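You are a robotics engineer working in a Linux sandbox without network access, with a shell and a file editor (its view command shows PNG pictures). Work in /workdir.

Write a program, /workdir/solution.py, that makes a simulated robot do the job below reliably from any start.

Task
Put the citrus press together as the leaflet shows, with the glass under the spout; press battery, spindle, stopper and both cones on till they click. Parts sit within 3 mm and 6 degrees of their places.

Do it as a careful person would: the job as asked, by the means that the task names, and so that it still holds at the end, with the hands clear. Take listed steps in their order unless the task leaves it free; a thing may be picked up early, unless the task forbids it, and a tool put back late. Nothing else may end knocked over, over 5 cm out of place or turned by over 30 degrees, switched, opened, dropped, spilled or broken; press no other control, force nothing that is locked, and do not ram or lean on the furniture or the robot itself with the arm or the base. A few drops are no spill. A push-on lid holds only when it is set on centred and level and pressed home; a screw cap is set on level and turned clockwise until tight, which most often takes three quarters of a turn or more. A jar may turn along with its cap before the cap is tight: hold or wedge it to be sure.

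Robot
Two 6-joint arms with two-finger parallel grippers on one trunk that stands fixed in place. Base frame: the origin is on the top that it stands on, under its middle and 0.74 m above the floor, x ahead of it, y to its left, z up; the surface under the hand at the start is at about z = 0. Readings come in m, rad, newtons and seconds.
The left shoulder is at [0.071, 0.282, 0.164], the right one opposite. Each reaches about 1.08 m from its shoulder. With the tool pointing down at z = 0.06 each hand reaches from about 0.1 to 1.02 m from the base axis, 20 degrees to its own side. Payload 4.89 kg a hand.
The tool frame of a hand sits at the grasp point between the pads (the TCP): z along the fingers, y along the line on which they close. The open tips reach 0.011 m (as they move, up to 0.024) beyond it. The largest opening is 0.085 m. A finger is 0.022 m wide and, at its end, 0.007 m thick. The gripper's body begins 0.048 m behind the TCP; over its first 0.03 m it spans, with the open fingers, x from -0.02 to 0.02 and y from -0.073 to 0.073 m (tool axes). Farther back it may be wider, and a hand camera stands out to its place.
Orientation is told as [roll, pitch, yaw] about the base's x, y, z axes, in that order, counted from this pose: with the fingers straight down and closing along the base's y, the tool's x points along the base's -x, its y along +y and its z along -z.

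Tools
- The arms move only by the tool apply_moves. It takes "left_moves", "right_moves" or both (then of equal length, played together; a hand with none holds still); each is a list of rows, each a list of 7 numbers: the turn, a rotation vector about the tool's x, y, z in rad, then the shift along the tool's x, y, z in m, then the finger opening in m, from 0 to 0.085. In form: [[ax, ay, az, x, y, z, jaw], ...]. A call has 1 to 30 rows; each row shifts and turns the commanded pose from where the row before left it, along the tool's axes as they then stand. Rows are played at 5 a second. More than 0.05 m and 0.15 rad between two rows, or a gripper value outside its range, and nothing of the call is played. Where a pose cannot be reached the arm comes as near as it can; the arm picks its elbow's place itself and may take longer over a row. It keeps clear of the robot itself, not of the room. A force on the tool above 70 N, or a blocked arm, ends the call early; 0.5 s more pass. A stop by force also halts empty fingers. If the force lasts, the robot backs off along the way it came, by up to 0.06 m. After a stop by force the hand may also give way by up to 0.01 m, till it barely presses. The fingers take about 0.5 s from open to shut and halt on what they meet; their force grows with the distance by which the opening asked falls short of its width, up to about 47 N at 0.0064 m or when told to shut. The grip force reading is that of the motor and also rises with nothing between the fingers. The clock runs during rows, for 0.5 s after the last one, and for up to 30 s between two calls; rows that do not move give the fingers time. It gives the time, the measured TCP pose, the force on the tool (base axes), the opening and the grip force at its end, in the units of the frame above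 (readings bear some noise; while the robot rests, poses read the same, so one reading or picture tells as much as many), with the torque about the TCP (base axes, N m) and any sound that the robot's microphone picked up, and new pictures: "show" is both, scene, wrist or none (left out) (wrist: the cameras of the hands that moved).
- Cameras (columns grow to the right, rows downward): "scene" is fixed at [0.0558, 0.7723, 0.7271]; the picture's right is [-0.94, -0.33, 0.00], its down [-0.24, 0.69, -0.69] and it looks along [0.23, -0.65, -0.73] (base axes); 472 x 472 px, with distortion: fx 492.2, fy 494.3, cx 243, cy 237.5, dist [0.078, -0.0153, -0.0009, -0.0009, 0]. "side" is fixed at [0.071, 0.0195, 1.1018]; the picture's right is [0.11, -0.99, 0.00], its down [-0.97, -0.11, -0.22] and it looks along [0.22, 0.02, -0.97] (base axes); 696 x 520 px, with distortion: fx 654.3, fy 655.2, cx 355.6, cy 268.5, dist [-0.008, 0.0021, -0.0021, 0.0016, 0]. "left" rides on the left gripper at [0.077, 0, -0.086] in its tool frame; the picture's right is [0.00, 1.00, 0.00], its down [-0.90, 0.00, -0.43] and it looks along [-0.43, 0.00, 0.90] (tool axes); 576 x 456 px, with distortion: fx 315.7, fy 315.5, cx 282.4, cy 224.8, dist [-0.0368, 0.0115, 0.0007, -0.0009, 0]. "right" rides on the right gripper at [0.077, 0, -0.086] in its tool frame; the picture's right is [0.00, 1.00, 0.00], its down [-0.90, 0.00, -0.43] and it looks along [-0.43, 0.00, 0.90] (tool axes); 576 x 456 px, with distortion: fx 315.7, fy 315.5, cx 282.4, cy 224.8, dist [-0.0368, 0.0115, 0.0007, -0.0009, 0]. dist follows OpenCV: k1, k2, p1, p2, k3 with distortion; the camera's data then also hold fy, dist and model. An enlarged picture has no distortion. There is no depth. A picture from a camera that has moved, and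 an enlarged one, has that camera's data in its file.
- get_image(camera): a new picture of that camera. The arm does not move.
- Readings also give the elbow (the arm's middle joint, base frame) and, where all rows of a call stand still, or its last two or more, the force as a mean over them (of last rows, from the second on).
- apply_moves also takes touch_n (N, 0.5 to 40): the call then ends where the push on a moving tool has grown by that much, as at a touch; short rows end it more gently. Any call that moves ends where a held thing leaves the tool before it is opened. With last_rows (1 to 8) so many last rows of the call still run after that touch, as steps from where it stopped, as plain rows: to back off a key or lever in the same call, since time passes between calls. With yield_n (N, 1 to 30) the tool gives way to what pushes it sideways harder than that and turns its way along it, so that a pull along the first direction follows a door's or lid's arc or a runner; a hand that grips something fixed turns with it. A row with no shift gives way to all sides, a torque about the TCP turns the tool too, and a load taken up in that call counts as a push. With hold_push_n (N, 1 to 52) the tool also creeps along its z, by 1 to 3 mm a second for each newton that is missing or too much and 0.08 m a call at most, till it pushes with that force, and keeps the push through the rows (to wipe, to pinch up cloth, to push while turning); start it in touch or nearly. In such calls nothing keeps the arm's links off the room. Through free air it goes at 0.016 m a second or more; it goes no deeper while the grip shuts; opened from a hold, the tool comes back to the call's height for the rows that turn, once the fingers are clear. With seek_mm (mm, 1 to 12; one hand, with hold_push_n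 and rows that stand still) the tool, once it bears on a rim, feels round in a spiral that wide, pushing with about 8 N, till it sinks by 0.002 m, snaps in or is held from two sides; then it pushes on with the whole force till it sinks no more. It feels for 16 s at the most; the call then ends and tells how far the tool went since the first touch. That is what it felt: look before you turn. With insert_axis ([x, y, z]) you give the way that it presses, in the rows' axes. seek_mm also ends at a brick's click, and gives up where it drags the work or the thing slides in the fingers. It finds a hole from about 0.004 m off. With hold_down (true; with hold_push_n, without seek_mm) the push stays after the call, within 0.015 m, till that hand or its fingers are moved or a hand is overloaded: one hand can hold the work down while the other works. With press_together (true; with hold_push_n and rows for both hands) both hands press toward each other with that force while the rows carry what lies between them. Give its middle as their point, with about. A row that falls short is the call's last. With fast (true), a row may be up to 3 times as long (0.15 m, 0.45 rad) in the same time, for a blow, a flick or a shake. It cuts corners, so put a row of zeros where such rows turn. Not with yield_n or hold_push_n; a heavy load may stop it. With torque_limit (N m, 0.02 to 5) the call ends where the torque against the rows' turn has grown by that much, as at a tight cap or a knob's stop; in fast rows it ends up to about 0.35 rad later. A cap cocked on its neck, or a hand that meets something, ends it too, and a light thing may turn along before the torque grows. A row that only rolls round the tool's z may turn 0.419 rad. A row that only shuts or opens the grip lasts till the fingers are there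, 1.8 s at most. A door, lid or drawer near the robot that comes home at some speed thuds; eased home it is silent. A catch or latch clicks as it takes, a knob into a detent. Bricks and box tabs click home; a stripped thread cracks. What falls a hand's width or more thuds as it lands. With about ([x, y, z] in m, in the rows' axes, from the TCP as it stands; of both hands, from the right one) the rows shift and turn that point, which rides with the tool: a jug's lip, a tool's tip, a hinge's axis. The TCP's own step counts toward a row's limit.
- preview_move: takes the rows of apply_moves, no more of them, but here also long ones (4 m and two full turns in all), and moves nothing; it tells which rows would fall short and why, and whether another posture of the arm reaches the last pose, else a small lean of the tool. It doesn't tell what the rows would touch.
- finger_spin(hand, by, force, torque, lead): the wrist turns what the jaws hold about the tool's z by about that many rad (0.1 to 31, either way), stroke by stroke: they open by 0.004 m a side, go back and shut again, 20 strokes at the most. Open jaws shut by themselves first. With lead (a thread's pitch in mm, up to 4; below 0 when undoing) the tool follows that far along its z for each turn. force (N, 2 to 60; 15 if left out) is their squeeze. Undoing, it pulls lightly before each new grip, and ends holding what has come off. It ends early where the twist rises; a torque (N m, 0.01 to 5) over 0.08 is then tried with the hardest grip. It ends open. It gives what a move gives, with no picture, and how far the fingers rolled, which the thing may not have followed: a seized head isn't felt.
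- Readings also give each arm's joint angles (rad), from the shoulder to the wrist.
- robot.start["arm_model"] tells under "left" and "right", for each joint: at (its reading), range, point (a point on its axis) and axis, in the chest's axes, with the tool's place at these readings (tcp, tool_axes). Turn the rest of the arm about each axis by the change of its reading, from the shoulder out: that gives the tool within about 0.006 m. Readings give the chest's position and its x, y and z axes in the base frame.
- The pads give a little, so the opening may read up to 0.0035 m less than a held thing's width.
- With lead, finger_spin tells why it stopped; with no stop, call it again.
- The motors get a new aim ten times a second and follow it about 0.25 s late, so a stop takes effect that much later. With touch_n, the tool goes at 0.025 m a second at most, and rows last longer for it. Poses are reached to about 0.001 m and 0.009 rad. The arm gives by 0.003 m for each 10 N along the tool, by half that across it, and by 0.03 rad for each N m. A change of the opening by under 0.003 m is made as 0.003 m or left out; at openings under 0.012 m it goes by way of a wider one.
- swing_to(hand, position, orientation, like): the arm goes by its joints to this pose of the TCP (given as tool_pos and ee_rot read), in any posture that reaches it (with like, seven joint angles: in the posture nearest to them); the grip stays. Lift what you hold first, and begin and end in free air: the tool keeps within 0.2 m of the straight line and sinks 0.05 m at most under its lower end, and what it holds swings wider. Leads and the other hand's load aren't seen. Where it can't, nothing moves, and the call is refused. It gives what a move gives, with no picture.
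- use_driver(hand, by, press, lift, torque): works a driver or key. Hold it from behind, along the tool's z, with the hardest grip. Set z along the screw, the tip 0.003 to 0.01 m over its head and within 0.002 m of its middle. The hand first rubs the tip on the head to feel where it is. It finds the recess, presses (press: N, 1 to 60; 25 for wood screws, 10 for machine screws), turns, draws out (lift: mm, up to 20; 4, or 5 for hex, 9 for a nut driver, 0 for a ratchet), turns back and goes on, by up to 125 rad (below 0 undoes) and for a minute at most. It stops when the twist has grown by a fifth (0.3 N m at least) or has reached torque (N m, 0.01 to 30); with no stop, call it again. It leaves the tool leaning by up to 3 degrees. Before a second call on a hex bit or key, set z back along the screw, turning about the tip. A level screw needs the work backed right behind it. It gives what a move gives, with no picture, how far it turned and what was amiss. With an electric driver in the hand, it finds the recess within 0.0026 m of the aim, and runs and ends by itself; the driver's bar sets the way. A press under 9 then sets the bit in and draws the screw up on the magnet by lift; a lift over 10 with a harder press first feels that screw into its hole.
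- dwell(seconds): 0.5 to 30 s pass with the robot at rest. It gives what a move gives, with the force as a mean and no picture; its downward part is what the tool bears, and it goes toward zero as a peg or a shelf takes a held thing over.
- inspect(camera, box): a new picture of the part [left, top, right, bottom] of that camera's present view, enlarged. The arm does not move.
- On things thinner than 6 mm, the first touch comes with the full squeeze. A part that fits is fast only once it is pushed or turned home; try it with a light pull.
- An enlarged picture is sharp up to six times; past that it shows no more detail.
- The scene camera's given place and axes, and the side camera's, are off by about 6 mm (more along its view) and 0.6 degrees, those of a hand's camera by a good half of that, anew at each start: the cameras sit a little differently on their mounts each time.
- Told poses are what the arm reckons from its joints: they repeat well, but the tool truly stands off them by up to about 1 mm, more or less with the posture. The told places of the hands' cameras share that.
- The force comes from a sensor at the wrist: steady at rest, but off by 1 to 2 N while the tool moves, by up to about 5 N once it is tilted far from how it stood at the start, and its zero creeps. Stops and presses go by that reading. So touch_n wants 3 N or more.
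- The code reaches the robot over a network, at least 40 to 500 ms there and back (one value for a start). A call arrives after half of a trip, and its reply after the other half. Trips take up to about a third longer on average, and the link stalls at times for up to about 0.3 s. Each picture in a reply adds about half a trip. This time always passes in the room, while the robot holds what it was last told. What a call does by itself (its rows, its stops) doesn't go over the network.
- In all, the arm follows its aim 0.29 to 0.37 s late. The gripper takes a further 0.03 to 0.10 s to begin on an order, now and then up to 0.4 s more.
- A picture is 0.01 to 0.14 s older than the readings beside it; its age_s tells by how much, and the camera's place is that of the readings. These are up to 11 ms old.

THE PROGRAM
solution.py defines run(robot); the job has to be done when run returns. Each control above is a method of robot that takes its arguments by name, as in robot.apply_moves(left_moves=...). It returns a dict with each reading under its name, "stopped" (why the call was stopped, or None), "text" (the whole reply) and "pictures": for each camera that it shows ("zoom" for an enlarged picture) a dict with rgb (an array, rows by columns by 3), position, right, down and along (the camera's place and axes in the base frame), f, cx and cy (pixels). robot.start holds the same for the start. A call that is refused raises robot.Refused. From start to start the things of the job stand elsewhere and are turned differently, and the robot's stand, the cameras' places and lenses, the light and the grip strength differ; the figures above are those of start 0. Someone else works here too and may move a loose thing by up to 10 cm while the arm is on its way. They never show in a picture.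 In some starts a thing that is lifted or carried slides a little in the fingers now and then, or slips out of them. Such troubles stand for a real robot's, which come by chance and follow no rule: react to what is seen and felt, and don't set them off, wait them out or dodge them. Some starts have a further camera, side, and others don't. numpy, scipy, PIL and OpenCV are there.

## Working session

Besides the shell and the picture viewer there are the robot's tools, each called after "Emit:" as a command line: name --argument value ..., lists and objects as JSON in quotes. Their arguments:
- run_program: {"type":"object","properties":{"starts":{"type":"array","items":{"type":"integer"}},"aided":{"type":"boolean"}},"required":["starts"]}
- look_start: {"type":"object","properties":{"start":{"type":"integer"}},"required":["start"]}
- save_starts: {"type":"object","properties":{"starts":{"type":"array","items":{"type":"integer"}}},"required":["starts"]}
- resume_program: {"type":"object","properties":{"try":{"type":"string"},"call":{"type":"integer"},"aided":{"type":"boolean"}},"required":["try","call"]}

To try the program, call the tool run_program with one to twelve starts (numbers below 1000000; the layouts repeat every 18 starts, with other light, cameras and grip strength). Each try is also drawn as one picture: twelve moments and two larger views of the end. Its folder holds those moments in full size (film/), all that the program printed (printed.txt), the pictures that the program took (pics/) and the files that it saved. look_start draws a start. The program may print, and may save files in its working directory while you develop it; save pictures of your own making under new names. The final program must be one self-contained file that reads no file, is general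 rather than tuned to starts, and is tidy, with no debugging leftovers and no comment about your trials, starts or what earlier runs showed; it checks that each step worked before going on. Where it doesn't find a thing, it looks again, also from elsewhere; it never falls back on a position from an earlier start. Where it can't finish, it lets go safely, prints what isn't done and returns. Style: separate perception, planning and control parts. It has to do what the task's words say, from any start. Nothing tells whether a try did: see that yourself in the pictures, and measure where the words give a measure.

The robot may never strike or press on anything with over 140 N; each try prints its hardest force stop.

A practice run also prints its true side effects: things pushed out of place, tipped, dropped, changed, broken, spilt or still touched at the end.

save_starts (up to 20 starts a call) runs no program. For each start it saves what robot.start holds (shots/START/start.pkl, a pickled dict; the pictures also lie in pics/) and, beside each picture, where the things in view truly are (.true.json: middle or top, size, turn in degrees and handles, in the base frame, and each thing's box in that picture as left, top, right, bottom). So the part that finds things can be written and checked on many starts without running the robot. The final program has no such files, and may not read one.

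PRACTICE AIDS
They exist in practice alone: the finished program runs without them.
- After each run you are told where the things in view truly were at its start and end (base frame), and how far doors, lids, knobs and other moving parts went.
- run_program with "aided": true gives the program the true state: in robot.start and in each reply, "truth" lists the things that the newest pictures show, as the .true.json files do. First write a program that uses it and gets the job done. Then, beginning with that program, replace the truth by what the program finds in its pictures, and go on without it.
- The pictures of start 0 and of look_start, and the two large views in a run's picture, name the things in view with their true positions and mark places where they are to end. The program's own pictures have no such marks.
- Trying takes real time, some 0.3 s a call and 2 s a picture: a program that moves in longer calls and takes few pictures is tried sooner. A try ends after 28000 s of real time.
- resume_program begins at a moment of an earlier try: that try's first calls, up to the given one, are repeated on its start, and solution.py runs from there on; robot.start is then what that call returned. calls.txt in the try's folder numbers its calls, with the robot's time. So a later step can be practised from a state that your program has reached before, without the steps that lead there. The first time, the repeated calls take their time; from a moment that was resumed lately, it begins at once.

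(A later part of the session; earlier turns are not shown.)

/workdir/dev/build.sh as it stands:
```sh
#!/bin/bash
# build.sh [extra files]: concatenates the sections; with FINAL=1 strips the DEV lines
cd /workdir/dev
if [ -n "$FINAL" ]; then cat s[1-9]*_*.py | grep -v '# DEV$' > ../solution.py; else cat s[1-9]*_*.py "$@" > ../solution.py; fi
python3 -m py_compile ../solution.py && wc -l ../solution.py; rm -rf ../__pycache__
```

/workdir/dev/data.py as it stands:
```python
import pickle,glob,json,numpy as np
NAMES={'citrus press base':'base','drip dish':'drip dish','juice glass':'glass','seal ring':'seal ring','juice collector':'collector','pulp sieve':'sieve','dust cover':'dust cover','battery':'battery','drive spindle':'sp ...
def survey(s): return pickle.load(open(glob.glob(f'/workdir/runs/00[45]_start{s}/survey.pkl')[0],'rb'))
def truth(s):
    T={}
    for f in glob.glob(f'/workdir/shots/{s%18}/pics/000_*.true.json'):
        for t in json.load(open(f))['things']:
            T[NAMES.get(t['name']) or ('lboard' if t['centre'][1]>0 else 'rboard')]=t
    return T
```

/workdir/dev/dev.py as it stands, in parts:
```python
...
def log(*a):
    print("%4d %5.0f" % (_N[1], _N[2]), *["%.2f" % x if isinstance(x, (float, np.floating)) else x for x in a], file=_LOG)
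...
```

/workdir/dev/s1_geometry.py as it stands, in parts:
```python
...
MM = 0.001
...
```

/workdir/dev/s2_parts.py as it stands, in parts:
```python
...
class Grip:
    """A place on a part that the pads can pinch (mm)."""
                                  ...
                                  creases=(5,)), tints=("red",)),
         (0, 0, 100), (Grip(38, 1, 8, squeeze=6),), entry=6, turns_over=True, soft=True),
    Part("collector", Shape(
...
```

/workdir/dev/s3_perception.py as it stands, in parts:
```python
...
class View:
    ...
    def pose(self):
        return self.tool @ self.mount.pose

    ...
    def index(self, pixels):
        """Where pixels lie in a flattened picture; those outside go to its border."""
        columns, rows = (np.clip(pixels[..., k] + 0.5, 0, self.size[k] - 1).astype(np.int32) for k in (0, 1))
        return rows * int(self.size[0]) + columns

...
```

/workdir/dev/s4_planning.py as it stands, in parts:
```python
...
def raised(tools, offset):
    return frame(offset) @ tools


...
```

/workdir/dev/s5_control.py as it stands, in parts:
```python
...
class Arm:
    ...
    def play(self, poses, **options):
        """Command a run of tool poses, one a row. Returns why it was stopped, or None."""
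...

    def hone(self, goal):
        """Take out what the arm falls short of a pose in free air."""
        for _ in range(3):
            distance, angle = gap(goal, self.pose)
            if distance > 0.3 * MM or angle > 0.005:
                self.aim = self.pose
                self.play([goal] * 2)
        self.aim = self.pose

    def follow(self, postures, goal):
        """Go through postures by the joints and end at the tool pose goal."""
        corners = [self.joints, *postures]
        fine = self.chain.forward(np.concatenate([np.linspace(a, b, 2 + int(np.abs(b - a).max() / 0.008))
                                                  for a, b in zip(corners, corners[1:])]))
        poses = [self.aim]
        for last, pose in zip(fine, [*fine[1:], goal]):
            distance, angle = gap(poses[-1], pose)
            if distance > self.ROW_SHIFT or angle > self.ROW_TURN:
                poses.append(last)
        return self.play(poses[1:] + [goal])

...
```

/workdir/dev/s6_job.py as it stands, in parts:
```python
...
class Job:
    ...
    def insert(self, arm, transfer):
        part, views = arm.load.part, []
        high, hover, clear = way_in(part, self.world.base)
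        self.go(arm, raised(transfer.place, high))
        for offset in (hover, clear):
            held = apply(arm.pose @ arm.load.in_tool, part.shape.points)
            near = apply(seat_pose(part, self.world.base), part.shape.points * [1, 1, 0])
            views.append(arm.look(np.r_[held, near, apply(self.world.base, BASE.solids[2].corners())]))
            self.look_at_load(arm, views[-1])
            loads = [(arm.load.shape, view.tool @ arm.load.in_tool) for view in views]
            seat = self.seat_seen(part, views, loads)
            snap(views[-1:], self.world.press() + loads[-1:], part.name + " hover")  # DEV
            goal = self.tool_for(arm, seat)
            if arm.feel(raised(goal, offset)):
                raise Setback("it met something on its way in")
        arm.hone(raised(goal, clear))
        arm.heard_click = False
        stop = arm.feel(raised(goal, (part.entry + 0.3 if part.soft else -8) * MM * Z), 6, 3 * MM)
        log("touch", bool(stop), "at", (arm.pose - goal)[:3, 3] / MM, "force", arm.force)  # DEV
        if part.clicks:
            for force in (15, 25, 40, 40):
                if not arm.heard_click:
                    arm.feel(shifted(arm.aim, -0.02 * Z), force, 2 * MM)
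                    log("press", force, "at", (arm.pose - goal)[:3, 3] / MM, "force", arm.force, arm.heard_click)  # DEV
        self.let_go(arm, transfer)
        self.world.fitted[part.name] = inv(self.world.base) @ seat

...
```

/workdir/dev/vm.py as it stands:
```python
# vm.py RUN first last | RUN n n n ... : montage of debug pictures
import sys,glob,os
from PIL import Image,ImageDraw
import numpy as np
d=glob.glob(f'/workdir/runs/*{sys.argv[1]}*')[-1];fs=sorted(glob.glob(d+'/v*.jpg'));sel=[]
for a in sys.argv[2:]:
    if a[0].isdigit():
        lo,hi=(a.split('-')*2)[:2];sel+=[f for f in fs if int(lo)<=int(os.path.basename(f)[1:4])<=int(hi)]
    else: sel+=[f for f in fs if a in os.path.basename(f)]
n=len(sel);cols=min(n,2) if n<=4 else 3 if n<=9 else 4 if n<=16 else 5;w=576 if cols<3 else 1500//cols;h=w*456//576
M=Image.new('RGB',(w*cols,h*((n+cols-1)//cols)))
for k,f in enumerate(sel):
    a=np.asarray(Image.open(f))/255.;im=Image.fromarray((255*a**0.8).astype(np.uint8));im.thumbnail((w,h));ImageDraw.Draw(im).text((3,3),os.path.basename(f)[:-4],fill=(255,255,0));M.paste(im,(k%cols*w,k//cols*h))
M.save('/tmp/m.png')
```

```bash
cd /workdir && cat runs/012_start29/log.txt runs/012_start29/trace.txt
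```

```text
   1   150 time: 149.8
left_tool_pos: [0.3615, 0.2851, 0.5782]
left_ee_rot: [0.003, 0.002, 0.0]
left_force: [0.0, 0.7, -0.5]
left_mean force: [-0.07, 0.45, -0.49]
left_torque: [-0.09, 0.0, -0.02]
left_opening: 0.0852
left_grip_force: 0.0
left_joint angles: [0.005, -0.248, 0.0, 1.147, 0.897, 1.574, 0.005]
left_elbow: [-0.0441, 0.4139, 0.576]
right_tool_pos: [0.3878, -0.1143, 0.0777]
right_ee_rot: [-0.002, -0.176, 2.746]
right_force: [1.0, -0.1, 0.6]
right_mean force: [-0.34, -0.84, 7.69]
right_torque: [-0.01, -0.09, 0.07]
right_opening: 0.0399
right_grip_force: 39.4
right_joint angles: [0.375, 0.122, 0.0, 2.164, 2.162, 1.447, -2.377]
right_elbow: [0.1062, -0.3939, 0.5859]
right joints allow a turn about the tool's z of: [5.411, -0.524]
the right tool went since the first touch: [-0.0013, 0.0007, -0.0291]
chest position: [0.0, -0.0001, 0.1639]
chest axes: [[1.0, 0.0, 0.0], [0.0, 1.0, 0.0], [0.0, 0.0, 1.0]]
heard: snap
stopped in row 2 (right hand): it sank and bears again, or is held from two sides; the commanded pose is now the measured one
1 right 2 {'hold_push_n': 30, 'seek_mm': 4, 'insert_axis': [0.17902957342582415, 0.006886849606590209, 0.9838195887160734]} jaw 30.0 open 39.9 grip 39 pos [ 387.8 -114.3   77.7] err [ -1.    0.7 -28.9] F [ 1.  -0.1  0.6] {'stopped': 'stopped in row 2 (right hand): it sank and bears again, or is held from two sides; the commanded pose is now the measured one', 'the right tool went since the first touch': [-0.0013, 0.0007, -0.0291], 'heard': 'snap'}
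2 right 2 {} jaw 30.0 open 39.9 grip 40 pos [ 387.8 -114.3   77.7] err [0. 0. 0.] F [-0.4 -0.7  0.6] 
3 right 2 {} jaw 30.0 open 39.9 grip 39 pos [ 387.8 -114.3   77.7] err [ 0.  0. -1.] F [ 0.3 -0.4 -2.9] 
```

```bash
cd /workdir/dev && python3 - <<'E'
s=open('s2_parts.py').read()
s=s.replace("(Grip(38, 1, 8, squeeze=6),)","(Grip(38, 1, 8),)")
open('s2_parts.py','w').write(s)
s=open('s5_control.py').read()
a=s.index("    def hone");b=s.index("    def follow")
s=s[:a]+'''    def push_down(self, force, **options):
        """Bear straight down with a force, from a touch."""
        return self.play([self.aim] * 4, hold_push_n=force, insert_axis=(-self.aim[2, :3]).tolist(), **options)

'''+s[b:]
open('s5_control.py','w').write(s)
s=open('s6_job.py').read()
s=s.replace("        arm.hone(raised(goal, clear))\n","")
s=s.replace('''        if part.clicks:
            for force''','''        if not part.soft and arm.pose[2, 3] - goal[2, 3] > (4 if part.clicks else 2) * MM:
            arm.push_down(25 if part.clicks else 9, seek_mm=4)
            log("seek", "at", (arm.pose - goal)[:3, 3] / MM, arm.heard_click)  # DEV
        if part.clicks:
            for force''')
open('s6_job.py','w').write(s)
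E
./build.sh dev.py
```

```text
1826 ../solution.py
```

Emit:
run_program --starts '[29]'

```text
start 29: the program ran to its end; ended at 728 s after 367 calls; force stops 0; side effects: none; picture: runs/013_start29/film.png
truly, at the start (base frame, m): citrus press base middle [0.297, -0.076, 0.053], turned 158.0 degrees; drip dish middle [0.243, -0.37, 0.015], turned -127.0 degrees; juice glass middle [0.455, -0.466, 0.044], turned 130.0 degrees; seal ring middle [0.243, 0.276, 0.013], turned 138.0 degrees; juice collector middle [0.38, 0.15, 0.025], turned -179.0 degrees; pulp sieve middle [0.4, 0.305, 0.022], turned -108.0 degrees; dust cover middle [0.402, -0.291, 0.039], turned -90.0 degrees; battery middle [0.27, -0.489, 0.04], turned -90.0 degrees; drive spindle middle [0.298, 0.243, 0.016], turned 23.0 degrees; spout stopper middle [0.257, 0.062, 0.02], turned -90.0 degrees; small cone middle [0.305, -0.242, 0.027], turned 92.0 degrees; large cone middle [0.204, -0.265, 0.03], turned -136.0 degrees; citrus press leaflet middle [0.587, -0.107, 0.133], turned -91.0 degrees; citrus press parts board middle [0.338, 0.204, 0.011], turned -89.0 degrees; citrus press parts board middle [0.34, -0.377, 0.004], turned -90.0 degrees
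truly, at the end (base frame, m): citrus press base middle [0.297, -0.076, 0.053], turned 158.0 degrees; drip dish middle [0.225, -0.046, 0.019], turned 1.0 degrees; juice glass middle [0.225, -0.046, 0.051], turned 169.0 degrees; seal ring middle [0.317, -0.084, 0.105], turned 18.0 degrees; juice collector middle [0.302, -0.078, 0.117], turned 158.0 degrees; pulp sieve middle [0.316, -0.084, 0.134], turned -149.0 degrees; dust cover middle [0.316, -0.084, 0.168], turned -50.0 degrees; battery middle [0.387, -0.113, 0.047], turned -22.0 degrees; drive spindle middle [0.317, -0.084, 0.119], turned 39.0 degrees; spout stopper middle [0.243, -0.054, 0.115], turned -66.0 degrees; small cone middle [0.317, -0.084, 0.145], turned 123.0 degrees; large cone middle [0.317, -0.084, 0.153], turned -128.0 degrees; citrus press leaflet middle [0.587, -0.107, 0.133], turned -91.0 degrees; citrus press parts board middle [0.338, 0.204, 0.011], turned -89.0 degrees; citrus press parts board middle [0.34, -0.377, 0.004], turned -90.0 degrees
```

```bash
cd /workdir && sed -n '16,200p' runs/013_start29/log.txt | cut -c1-150; grep heard runs/013_start29/trace.txt | sed 's/.*heard/heard/' | cut -c1-60
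```

```text
  31    71 ===== battery
  35   112 close look 0.50 [ 269.85 -488.62    8.98] tilt 0.0 yaw 90.2 d[ 0.6  0.6 -0.8] r[ 0.  -0.   0.4]
  35   112 plan right 0.9 w40 open 55 tilt 10/10 seat
  37   121 pre-grasp 0.78 d[-0.6  0.6 -0.2] r[-0.   0.  -0.2]
  42   132 in hand 0.61 66 d[ 0.6  0.1 -0.1] r[-0.1  0.4  0.1]
  42   132 base 0.58 82 d[-0.  -0.5  0.8] r[ 0.   0.  -0.2]
  44   136 in hand 0.47 65 d[-0.1  0.1  0. ] r[-0.1  0.   0. ]
  44   136 base 0.58 139 d[0.2 0.  0.1] r[ 0.   0.  -0.1]
  46   139 touch True at [ 0.46  0.07 27.84] force [0.  0.  0.5]
  47   158 seek at [ 0.56 -0.03 -0.96] True
  53   173 seated 0.35 [-75.01  -0.6   14.51] tilt 1.3 yaw 0.4
  53   173 ===== drip dish
  58   190 close look 0.75 [ 243.41 -370.22    8.87] tilt 0.0 yaw -0.0 d[ 1.  -0.3 -0.1] r[ 0. -0.  0.]
  58   190 plan left 3.4 w66 open 81 tilt 8/8 seat
  60   194 pre-grasp 0.77 d[-1.  -0.1  0.1] r[ 0. -0.  0.]
  65   208 in hand 0.63 224 d[ 0.2  0.4 -0.1] r[ 0.1  0.  -0. ]
  65   208 base 0.56 69 d[ 0.6  0.9 -0.6] r[0.  0.  0.5]
  67   213 in hand 0.71 222 d[ 0.2 -0.1 -0.2] r[-0.1  0.2  0. ]
  67   213 base 0.57 103 d[ 0.3  0.1 -0.2] r[0.  0.  0.1]
  69   216 touch True at [ 0.03  0.09 -0.12] force [0.6 1.3 0.8]
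  75   229 seated 0.70 [100.56   0.    12.1 ] tilt 0.2 yaw -0.0
  75   229 ===== glass
  80   247 close look 0.70 [ 454.92 -466.06    9.68] tilt 0.0 yaw -0.0 d[ 0.8  0.3 -0.1] r[-0. -0. -0.]
  80   247 plan right 0.6 w55 open 70 tilt 0/0 seat
  82   254 pre-grasp 0.67 d[-0.   0.1  0.1] r[ 0. -0. -0.]
  87   266 in hand 0.49 169 d[ 0.2  0.1 -0. ] r[ 0.1  0.  -0. ]
  87   266 base 0.43 108 d[-1.4 -1.1  1.1] r[ 0.   0.  -0.3]
  87   266 drip dish 0.58 250 d[ 1.  -0.4 -0.1] r[-0. -0.  0.]
  89   271 in hand 0.45 170 d[-0.4  0.   0.1] r[ 0.  -0.3 -0. ]
  89   271 base 0.45 187 d[-0.3 -0.   0.5] r[ 0.   0.  -0.1]
  89   271 drip dish 0.58 501 d[ 1.1 -0.4 -0.4] r[0. 0. 0.]
  91   275 touch True at [ 0.41  0.1  -0.93] force [0.2 0.2 1.6]
  97   287 seated 0.57 [98.91  0.01 13.97] tilt 0.0 yaw 0.0
  97   287 ===== spindle
 102   309 close look 0.59 [270.21 230.8   21.04] tilt 96.0 yaw -144.6 d[ 0.7 -0.2  1.2] r[0.1 0.  0.5]
 102   309 plan left 5.8 w10 open 25 tilt 26/70 seat
 104   320 pre-grasp 0.65 d[-0.2  0.4 -0.1] r[0.  0.  0.1]
 109   333 in hand 0.62 67 d[0.1 0.6 0.2] r[ 0.1  0.4 -0.2]
 109   333 base 0.75 66 d[ 1.2  1.4 -1.6] r[0.  0.  0.1]
 111   338 in hand 0.61 70 d[-0.2 -0.   0.1] r[ 0.2  0.1 -0.4]
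 111   338 base 0.67 187 d[-0.  -0.1 -0. ] r[ 0.  0. -0.]
 113   342 touch True at [0.42 0.24 0.77] force [3.2 2.5 3.5]
 114   344 press 15 at [ 1.82  0.64 -1.63] force [ 6.8  3.3 -2.2] True
 120   358 seated 0.76 [-0.16  0.31 88.54] tilt 0.1 yaw -0.0
 120   358 ===== seal ring
 125   374 close look 0.72 [243.8  275.56   9.23] tilt 0.0 yaw -0.0 d[ 0.3 -0.9  0.2] r[-0. -0. -0.]
 125   374 plan right 2.3 w38 open 53 tilt 0/0 seat
 127   379 pre-grasp 0.75 d[-0.6 -0.1  0.1] r[-0. -0.  0.]
 132   390 in hand 0.61 166 d[0.8 0.2 1.1] r[-0.  -0.5 -0. ]
 132   390 base 0.70 157 d[-0.8 -0.8  0.7] r[ 0.   0.  -0.1]
 134   395 in hand 0.14 156 d[ 3.4  0.1 -0.6] r[1.4 3.7 3.1]
 134   395 base 0.71 262 d[-0.  -0.1  0. ] r[ 0.  0. -0.]
 136   398 touch False at [-0.43 -0.09  8.82] force [-1.  -0.3  5.7]
 142   410 seated 0.77 [ -1.9    0.71 102.25] tilt 8.5 yaw 0.0
 142   410 ===== collector
 146   422 close look 0.79 [395.8  148.57   9.57] tilt 0.0 yaw -179.3 d[-0.9 -1.6  0.6] r[-0.   0.  -0.4]
 146   422 plan right 0.6 w3 open 20 tilt 0/0 seat
 148   426 pre-grasp 0.82 d[0.5 0.8 0.5] r[0. 0. 0.]
 153   437 in hand 0.70 156 d[-0.4 -0.2  0.2] r[0.1 0.  0.4]
 153   437 base 0.59 156 d[-0.3 -0.3  0.4] r[ 0.  0. -0.]
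 155   442 in hand 0.72 156 d[ 0.1 -0.2 -0.1] r[0.1 0.1 0.1]
 155   442 base 0.56 289 d[0.1 0.  0.9] r[ 0.  0. -0.]
 157   445 touch True at [ 0.29 -0.32 -1.13] force [ 0.4 -0.5  1.6]
 163   458 seated 0.81 [-0.23  0.19 98.84] tilt 0.2 yaw -0.1
 163   458 ===== stopper
 168   476 close look 0.92 [257.69  61.42   9.68] tilt 0.0 yaw -0.0 d[ 0.3 -0.2  1.4] r[ 0.  0. -0.]
 168   476 plan left 1.2 w20 open 35 tilt 0/0 seat
 170   483 pre-grasp 0.96 d[-0.   0.5 -0. ] r[ 0.  0. -0.]
 175   492 in hand 0.78 47 d[-0.4  0.4  0.5] r[ 0.  -0.4  0. ]
 175   492 base 0.61 76 d[ 0.4  1.3 -0. ] r[0.  0.  0.4]
 175   492 collector 0.67 84 d[ 0.3 -0.4 -0.1] r[-0.   0.  -0.2]
 177   497 in hand 0.83 52 d[0.1 0.1 0.1] r[-0.1  0.5 -0. ]
 177   497 base 0.62 134 d[ 0.1 -0.1 -0.3] r[0.  0.  0.1]
 177   497 collector 0.67 113 d[ 0.3 -0.5 -0.1] r[ 0.   0.  -0.2]
 179   501 touch True at [ 0.26 -0.29  1.61] force [ 0.  -0.6  2. ]
 180   503 press 15 at [ 0.36 -0.49  1.61] force [ 0.  -0.5  2.7] False
 181   505 press 25 at [ 0.26 -0.09  0.11] force [0.1 0.  1.3] True
 187   518 seated 0.89 [ 79.29   0.81 101.3 ] tilt 0.3 yaw -0.3
 187   518 ===== sieve
 191   528 close look 0.61 [399.59 304.79   9.03] tilt 0.0 yaw -0.0 d[-0.4 -0.6  0.9] r[-0. -0.  0.]
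 191   528 plan left 0.6 w3 open 20 tilt 0/0 seat
 193   532 pre-grasp 0.64 d[0.3 0.7 0.2] r[-0. -0.  0.]
 198   543 in hand 0.50 219 d[-0.8  1.1  0.5] r[-0.5 -0.1  0. ]
 198   543 base 0.61 97 d[0.5 0.2 0.2] r[ 0.   0.  -0.3]
 198   543 collector 0.70 72 d[ 0.2 -0.3  0.1] r[-0.   0.   0.3]
 200   547 in hand 0.53 222 d[-0.   0.   0.2] r[-0.1 -0.1  0. ]
 200   547 base 0.62 183 d[-0.  -0.1  0.6] r[ 0.   0.  -0.2]
 200   547 collector 0.68 115 d[ 0.1 -0.2  0.1] r[0.  0.  0.4]
 202   552 touch True at [ 0.75 -0.28 -0.18] force [-0.1 -0.4  0.8]
 208   564 seated 0.57 [ -1.21   0.86 117.62] tilt 0.3 yaw 0.3
 208   564 ===== small cone
 213   582 close look 0.66 [ 304.79 -242.32    9.75] tilt 0.0 yaw 0.0 d[-0.1  0.1  0.9] r[ 0. -0.  0.]
 213   582 plan right 0.6 w42 open 57 tilt 0/0 seat
 215   589 pre-grasp 0.66 d[-0.   0.4  0. ] r[ 0. -0.  0.]
 220   599 in hand 0.50 85 d[ 0.4  0.4 -0. ] r[-0.3 -1.3 -0. ]
 220   599 base 0.60 95 d[-0.9 -1.4 -0.2] r[ 0.   0.  -0.1]
 222   604 in hand 0.60 86 d[-0.7 -0.1 -0.5] r[ 0.7 -6.8  0.2]
 222   604 base 0.61 170 d[0.  0.  0.3] r[0. 0. 0.]
 224   607 touch True at [ 0.14  0.58 21.48] force [ 1.   0.1 -0.8]
 225   613 seek at [-0.36  0.38  0.38] True
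 231   625 seated 0.52 [  0.23  -0.02 123.9 ] tilt 0.5 yaw -0.0
 231   625 ===== large cone
 235   638 close look 0.57 [ 208.43 -265.29    7.73] tilt 12.6 yaw 0.0 d[-0.6  0.7  0.1] r[2.9 0.  0.4]
 235   638 plan right 1.7 w57 open 72 tilt 14/24 seat
 237   643 pre-grasp 0.25 d[ 1.1  0.2 -0. ] r[-0.  0.  0.]
 242   653 in hand 0.37 56 d[0.6 0.2 0.2] r[-0.1  0.6 -0. ]
 242   653 base 0.39 38 d[ 1.1 -0.6 -0.3] r[ 0.   0.  -0.2]
 242   653 small cone 0.00 0 d[0. 0. 0.] r[0. 0. 0.]
 244   658 in hand 0.26 55 d[ 0.1 -0.1  0. ] r[ 0. -0.  0.]
 244   658 base 0.40 74 d[ 0.4 -0.6 -0.2] r[ 0.   0.  -0.4]
 244   658 small cone 0.00 0 d[0. 0. 0.] r[0. 0. 0.]
 246   663 touch True at [-0.88  0.91  1.56] force [1.  3.8 0.3]
 247   664 press 15 at [-0.28  1.11  0.96] force [0.8 3.1 2.7] False
 248   667 press 25 at [-0.18  1.31  0.06] force [0.  2.5 3.4] False
 249   670 press 40 at [-0.18  2.21 -5.54] force [0.4 3.3 2. ] True
 255   682 seated 0.17 [  1.51  -0.43 126.94] tilt 0.7 yaw -0.0
 255   682 ===== dust cover
 259   692 close look 0.48 [ 401.07 -291.04   11.78] tilt 1.1 yaw -0.0 d[-1.   0.8 -0.4] r[ 1.  -0.6  0. ]
 259   692 plan right 0.5 w20 open 35 tilt 7/8 seat
 261   697 pre-grasp 0.57 d[ 1.1  0.  -0.2] r[-0.   0.  -0.1]
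 266   707 in hand 0.58 90 d[ 0.2 -0.7 -0.2] r[0.9 2.4 0.1]
 266   707 base 0.67 101 d[-1.4  1.  -0.6] r[0.  0.  0.6]
 266   707 sieve 0.47 241 d[-0.2  2.2  1.1] r[ 0. -0.  0.]
 268   712 in hand 0.59 90 d[ 0.  -0.  -0.1] r[0.2 0.1 0. ]
 268   712 base 0.65 187 d[-0.1  0.2 -0.3] r[0.  0.  0.1]
 268   712 sieve 0.47 473 d[-0.2  1.9  1.5] r[-0. -0.  0.]
 270   715 touch True at [0.48 0.94 1.65] force [ 1.3 -0.5  0. ]
 276   728 seated 0.50 [  0.8   -0.91 137.69] tilt 1.1 yaw 0.4
 276   728 real time 662.60
heard': 'snap'}
heard': 'snap'}
heard': 'snap'}
heard': 'snap'}
heard': 'snap'}
```

View /workdir/runs/013_start29/film.png

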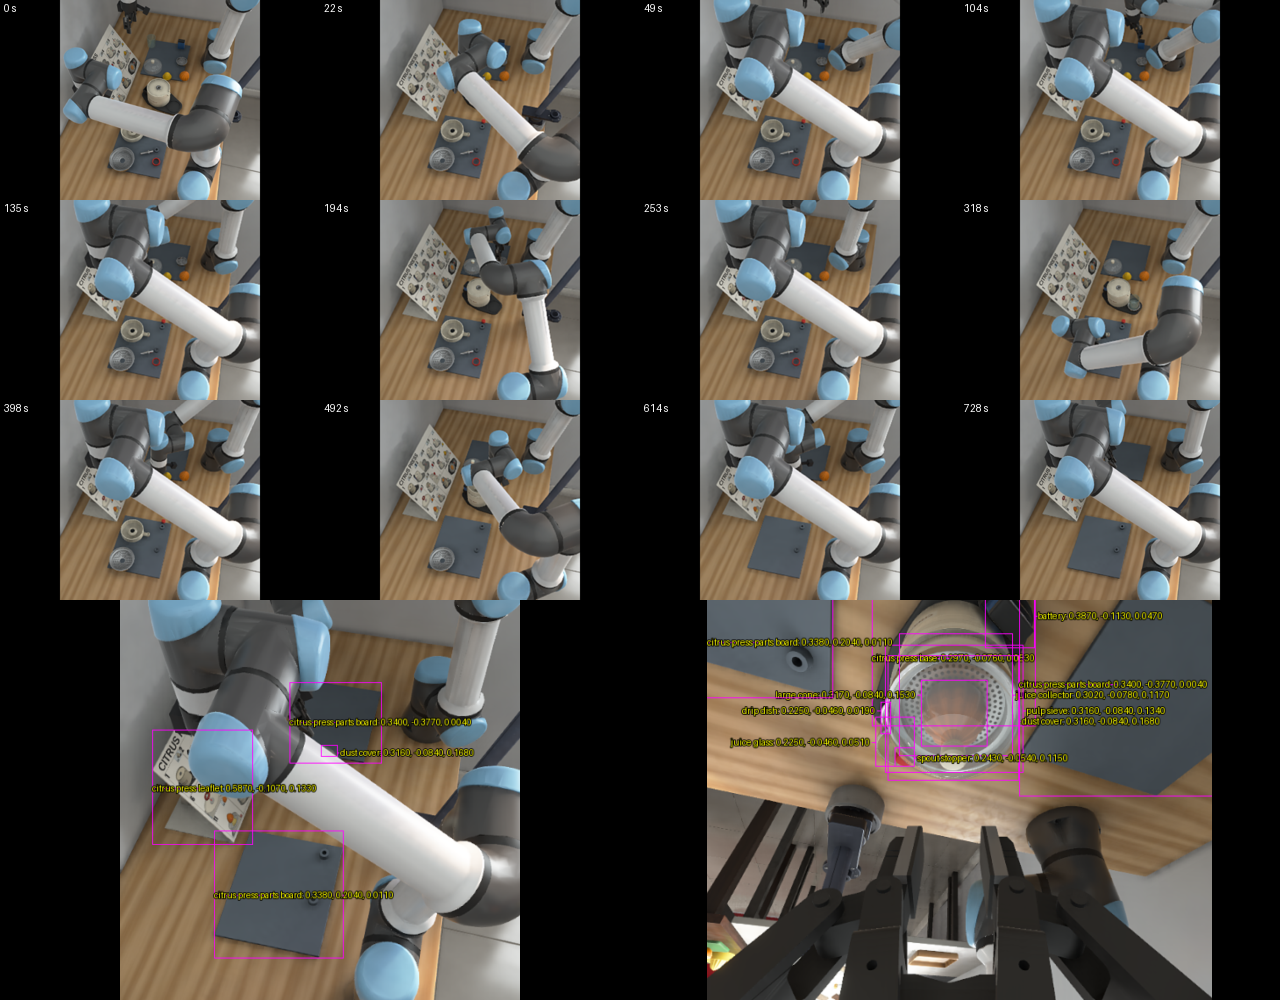

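```bash
cd /workdir && python3 dev/vm.py 013 ring_hover ring_seated small_cone_hover small_cone_seated large_cone; cd dev; ./r -c "
from data import *
for n,t in truth(18).items(): print(n,t['size'],t['foot_top_z'],t['tilt'])"
```

```text
base [0.234, 0.132, 0.106] [0.0, 0.106] 0
drip dish [0.066, 0.066, 0.013] [0.008, 0.021] 0
glass [0.056, 0.055, 0.072] [0.008, 0.08] 0
seal ring [0.038, 0.038, 0.009] [-0.001, 0.022] 20
collector [0.145, 0.112, 0.034] [0.008, 0.042] 0
sieve [0.116, 0.116, 0.027] [0.008, 0.035] 0
dust cover [0.108, 0.108, 0.062] [0.008, 0.07] 0
battery [0.02, 0.04, 0.064] [0.008, 0.028] 90
spindle [0.018, 0.018, 0.062] [0.004, 0.028] 96
stopper [0.02, 0.02, 0.024] [0.008, 0.032] 0
small cone [0.052, 0.052, 0.037] [0.008, 0.045] 0
large cone [0.058, 0.058, 0.048] [0.008, 0.056] 0
leaflet [0.42, 0.193, 0.265] [0.0, 0.265] 0
lboard [0.29, 0.25, 0.022] [0.0, 0.022] 0
rboard [0.29, 0.25, 0.008] [0.0, 0.008] 0
```

View /tmp/m.png

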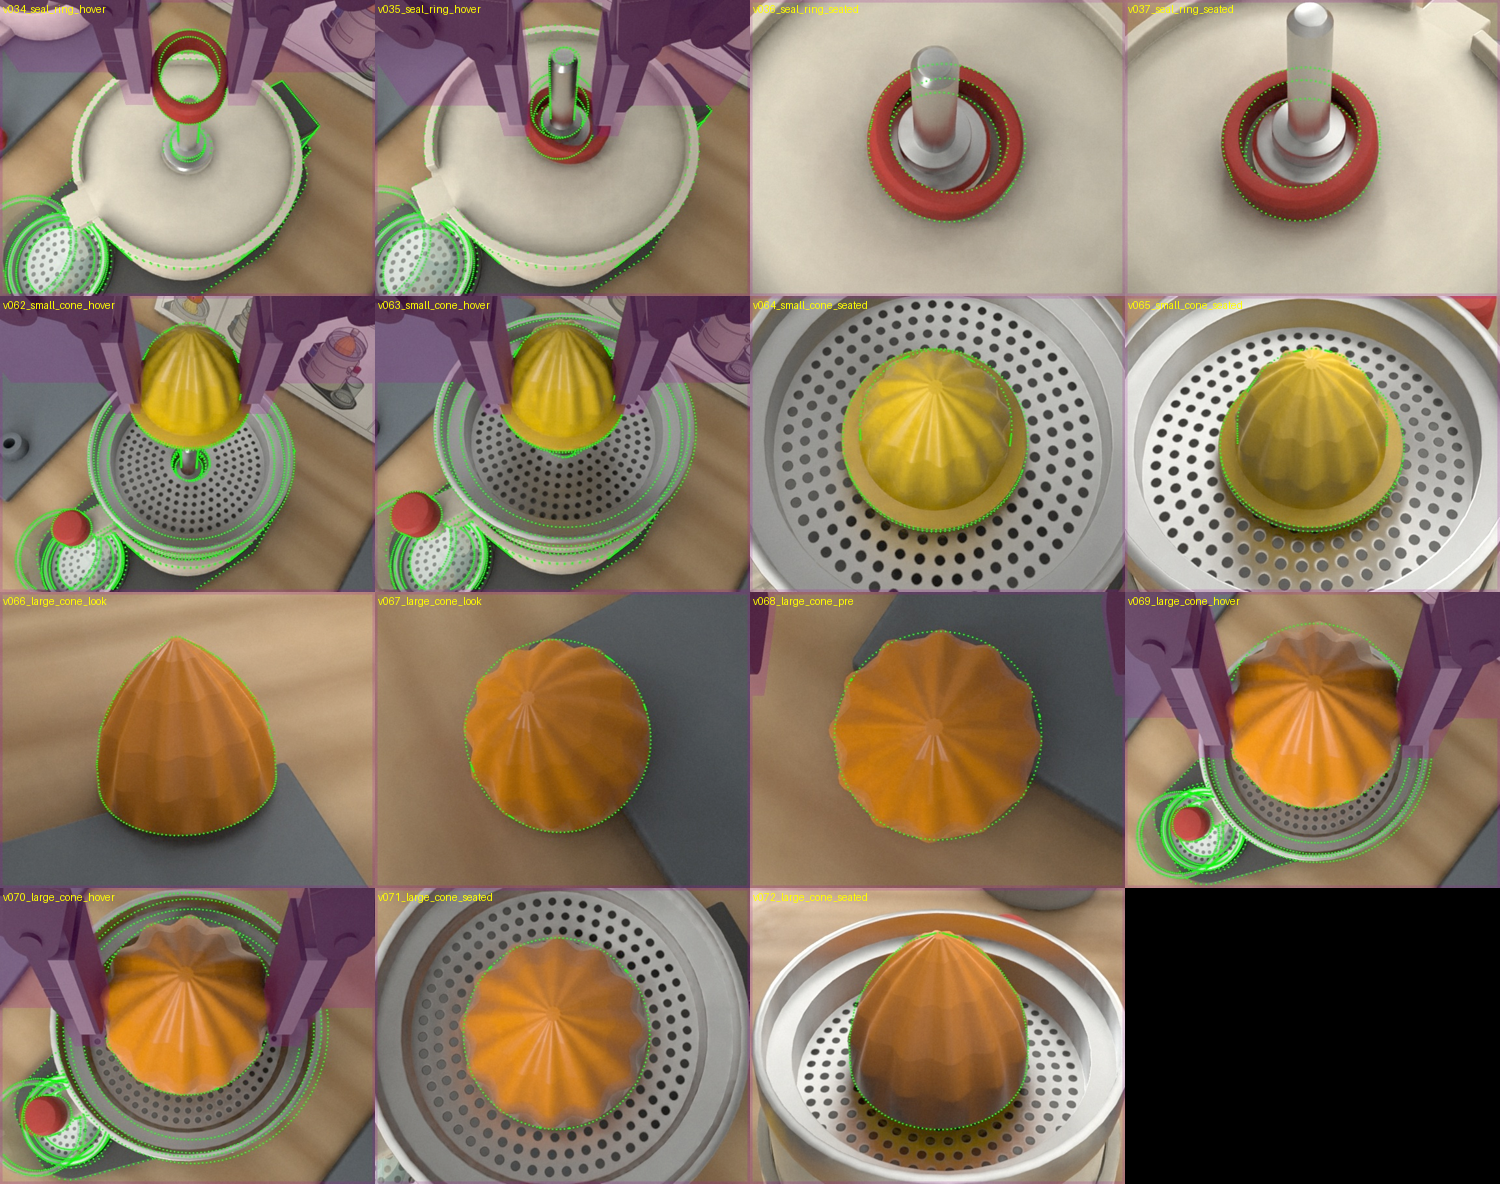

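```bash
cd /workdir && grep -E "^(128|129|13[0-8]|47|225|24[6-9]) " runs/013_start29/trace.txt | cut -c1-330; python3 dev/vm.py 013 sieve_ cover_; sed -i 's/xx/xx/' dev/vm.py
```

```text
47 right 4 {'hold_push_n': 25, 'insert_axis': [0.1809969014405816, -0.007867785405875006, 0.9834521948837756], 'seek_mm': 4} jaw 30.0 open 39.9 grip 40 pos [ 389.1 -114.7   78.9] err [  0.1  -0.1 -28.8] F [-2.1 -0.1  2.8] {'stopped': 'stopped in row 4 (right hand): it sank and bears again, or is held from two sides; the commande
128 right 9 {'touch_n': 6.0} jaw 53.0 open 53.2 grip 0 pos [243.7 275.5  35. ] err [ 0.47  0.06 -0.03] F [0.2 0.  0.3] 
129 right 2 {} jaw 28.0 open 29.2 grip 1 pos [243.7 275.5  34.9] err [ 0.47  0.06 -0.13] F [ 0.4 -0.4  0.2] 
130 right 5 {} jaw 28.0 open 28.7 grip 1 pos [243.5 275.2  94.3] err [ 0.27 -0.24 -0.73] F [0.1 0.1 0.1] 
131 right 14 {} jaw 28.0 open 28.7 grip 1 pos [318.5 -83.1 192.6] err [1.32 0.58 0.89] F [0.1 0.  0.4] 
132 right 2 {} jaw 28.0 open 28.7 grip 0 pos [318.4 -82.9 192.5] err [1.22 0.78 0.79] F [ 0.1 -0.1  0.3] 
133 right 10 {'touch_n': 6.0} jaw 28.0 open 26.4 grip 0 pos [316.5 -84.  144.3] err [-0.56  0.25 -0.12] F [ 0.5 -0.5  0.8] 
134 right 2 {} jaw 28.0 open 26.4 grip 0 pos [316.5 -83.9 144.3] err [-0.56  0.35 -0.12] F [ 0.4 -0.2  1. ] 
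135 right 2 {'touch_n': 6.0} jaw 28.0 open 26.4 grip 1 pos [318.4 -84.  137. ] err [-0.43 -0.09  1.02] F [-1.   0.4  2.5] 
136 right 1 {'touch_n': 6} jaw 28.0 open 26.4 grip 1 pos [318.4 -84.  136.8] err [-0.43 -0.09  2.52] F [-1.  -0.3  5.7] 
137 right 2 {} jaw 46.0 open 46.4 grip 0 pos [318.3 -83.8 136.8] err [-0.53  0.11  2.52] F [ 0.5 -0.1  0.4] 
138 right 4 {} jaw 46.0 open 46.4 grip 0 pos [318.  -87.3 179.4] err [ 0.33 -1.04  0.19] F [ 0.2 -1.  -0.5] 
225 right 4 {'hold_push_n': 25, 'insert_axis': [-0.14647115121816714, -0.00494605410235352, 0.9892025770334616], 'seek_mm': 4} jaw 32.0 open 41.7 grip 38 pos [319.2 -82.8 153.1] err [ -0.5  -0.2 -21.1] F [ 0.7 -0.9  1.4] {'stopped': 'stopped in row 4 (right hand): it sank and bears again, or is held from two sides; the commanded
246 right 15 {'touch_n': 6} jaw 47.0 open 56.8 grip 38 pos [322.5 -80.9 152.4] err [-0.88  0.91  9.56] F [1.  3.8 0.3] {'stopped': 'stopped in row 14 (right hand): touch'}
247 right 10 {'touch_n': 15} jaw 47.0 open 56.4 grip 36 pos [323.1 -80.7 151.8] err [ 0.6  0.2 19.4] F [0.8 3.1 2.7] {'stopped': 'stopped in row 5 (right hand): touch'}
248 right 10 {'touch_n': 25} jaw 47.0 open 55.9 grip 36 pos [323.2 -80.5 150.9] err [ 0.1  0.2 19.1] F [0.  2.5 3.4] {'stopped': 'stopped in row 7 (right hand): touch'}
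249 right 10 {'touch_n': 40} jaw 47.0 open 55.9 grip 43 pos [323.2 -79.6 145.3] err [ 0.   0.9 14.4] F [0.4 3.3 2. ] {'stopped': 'stopped in row 10 (right hand): touch', 'heard': 'snap'}
```

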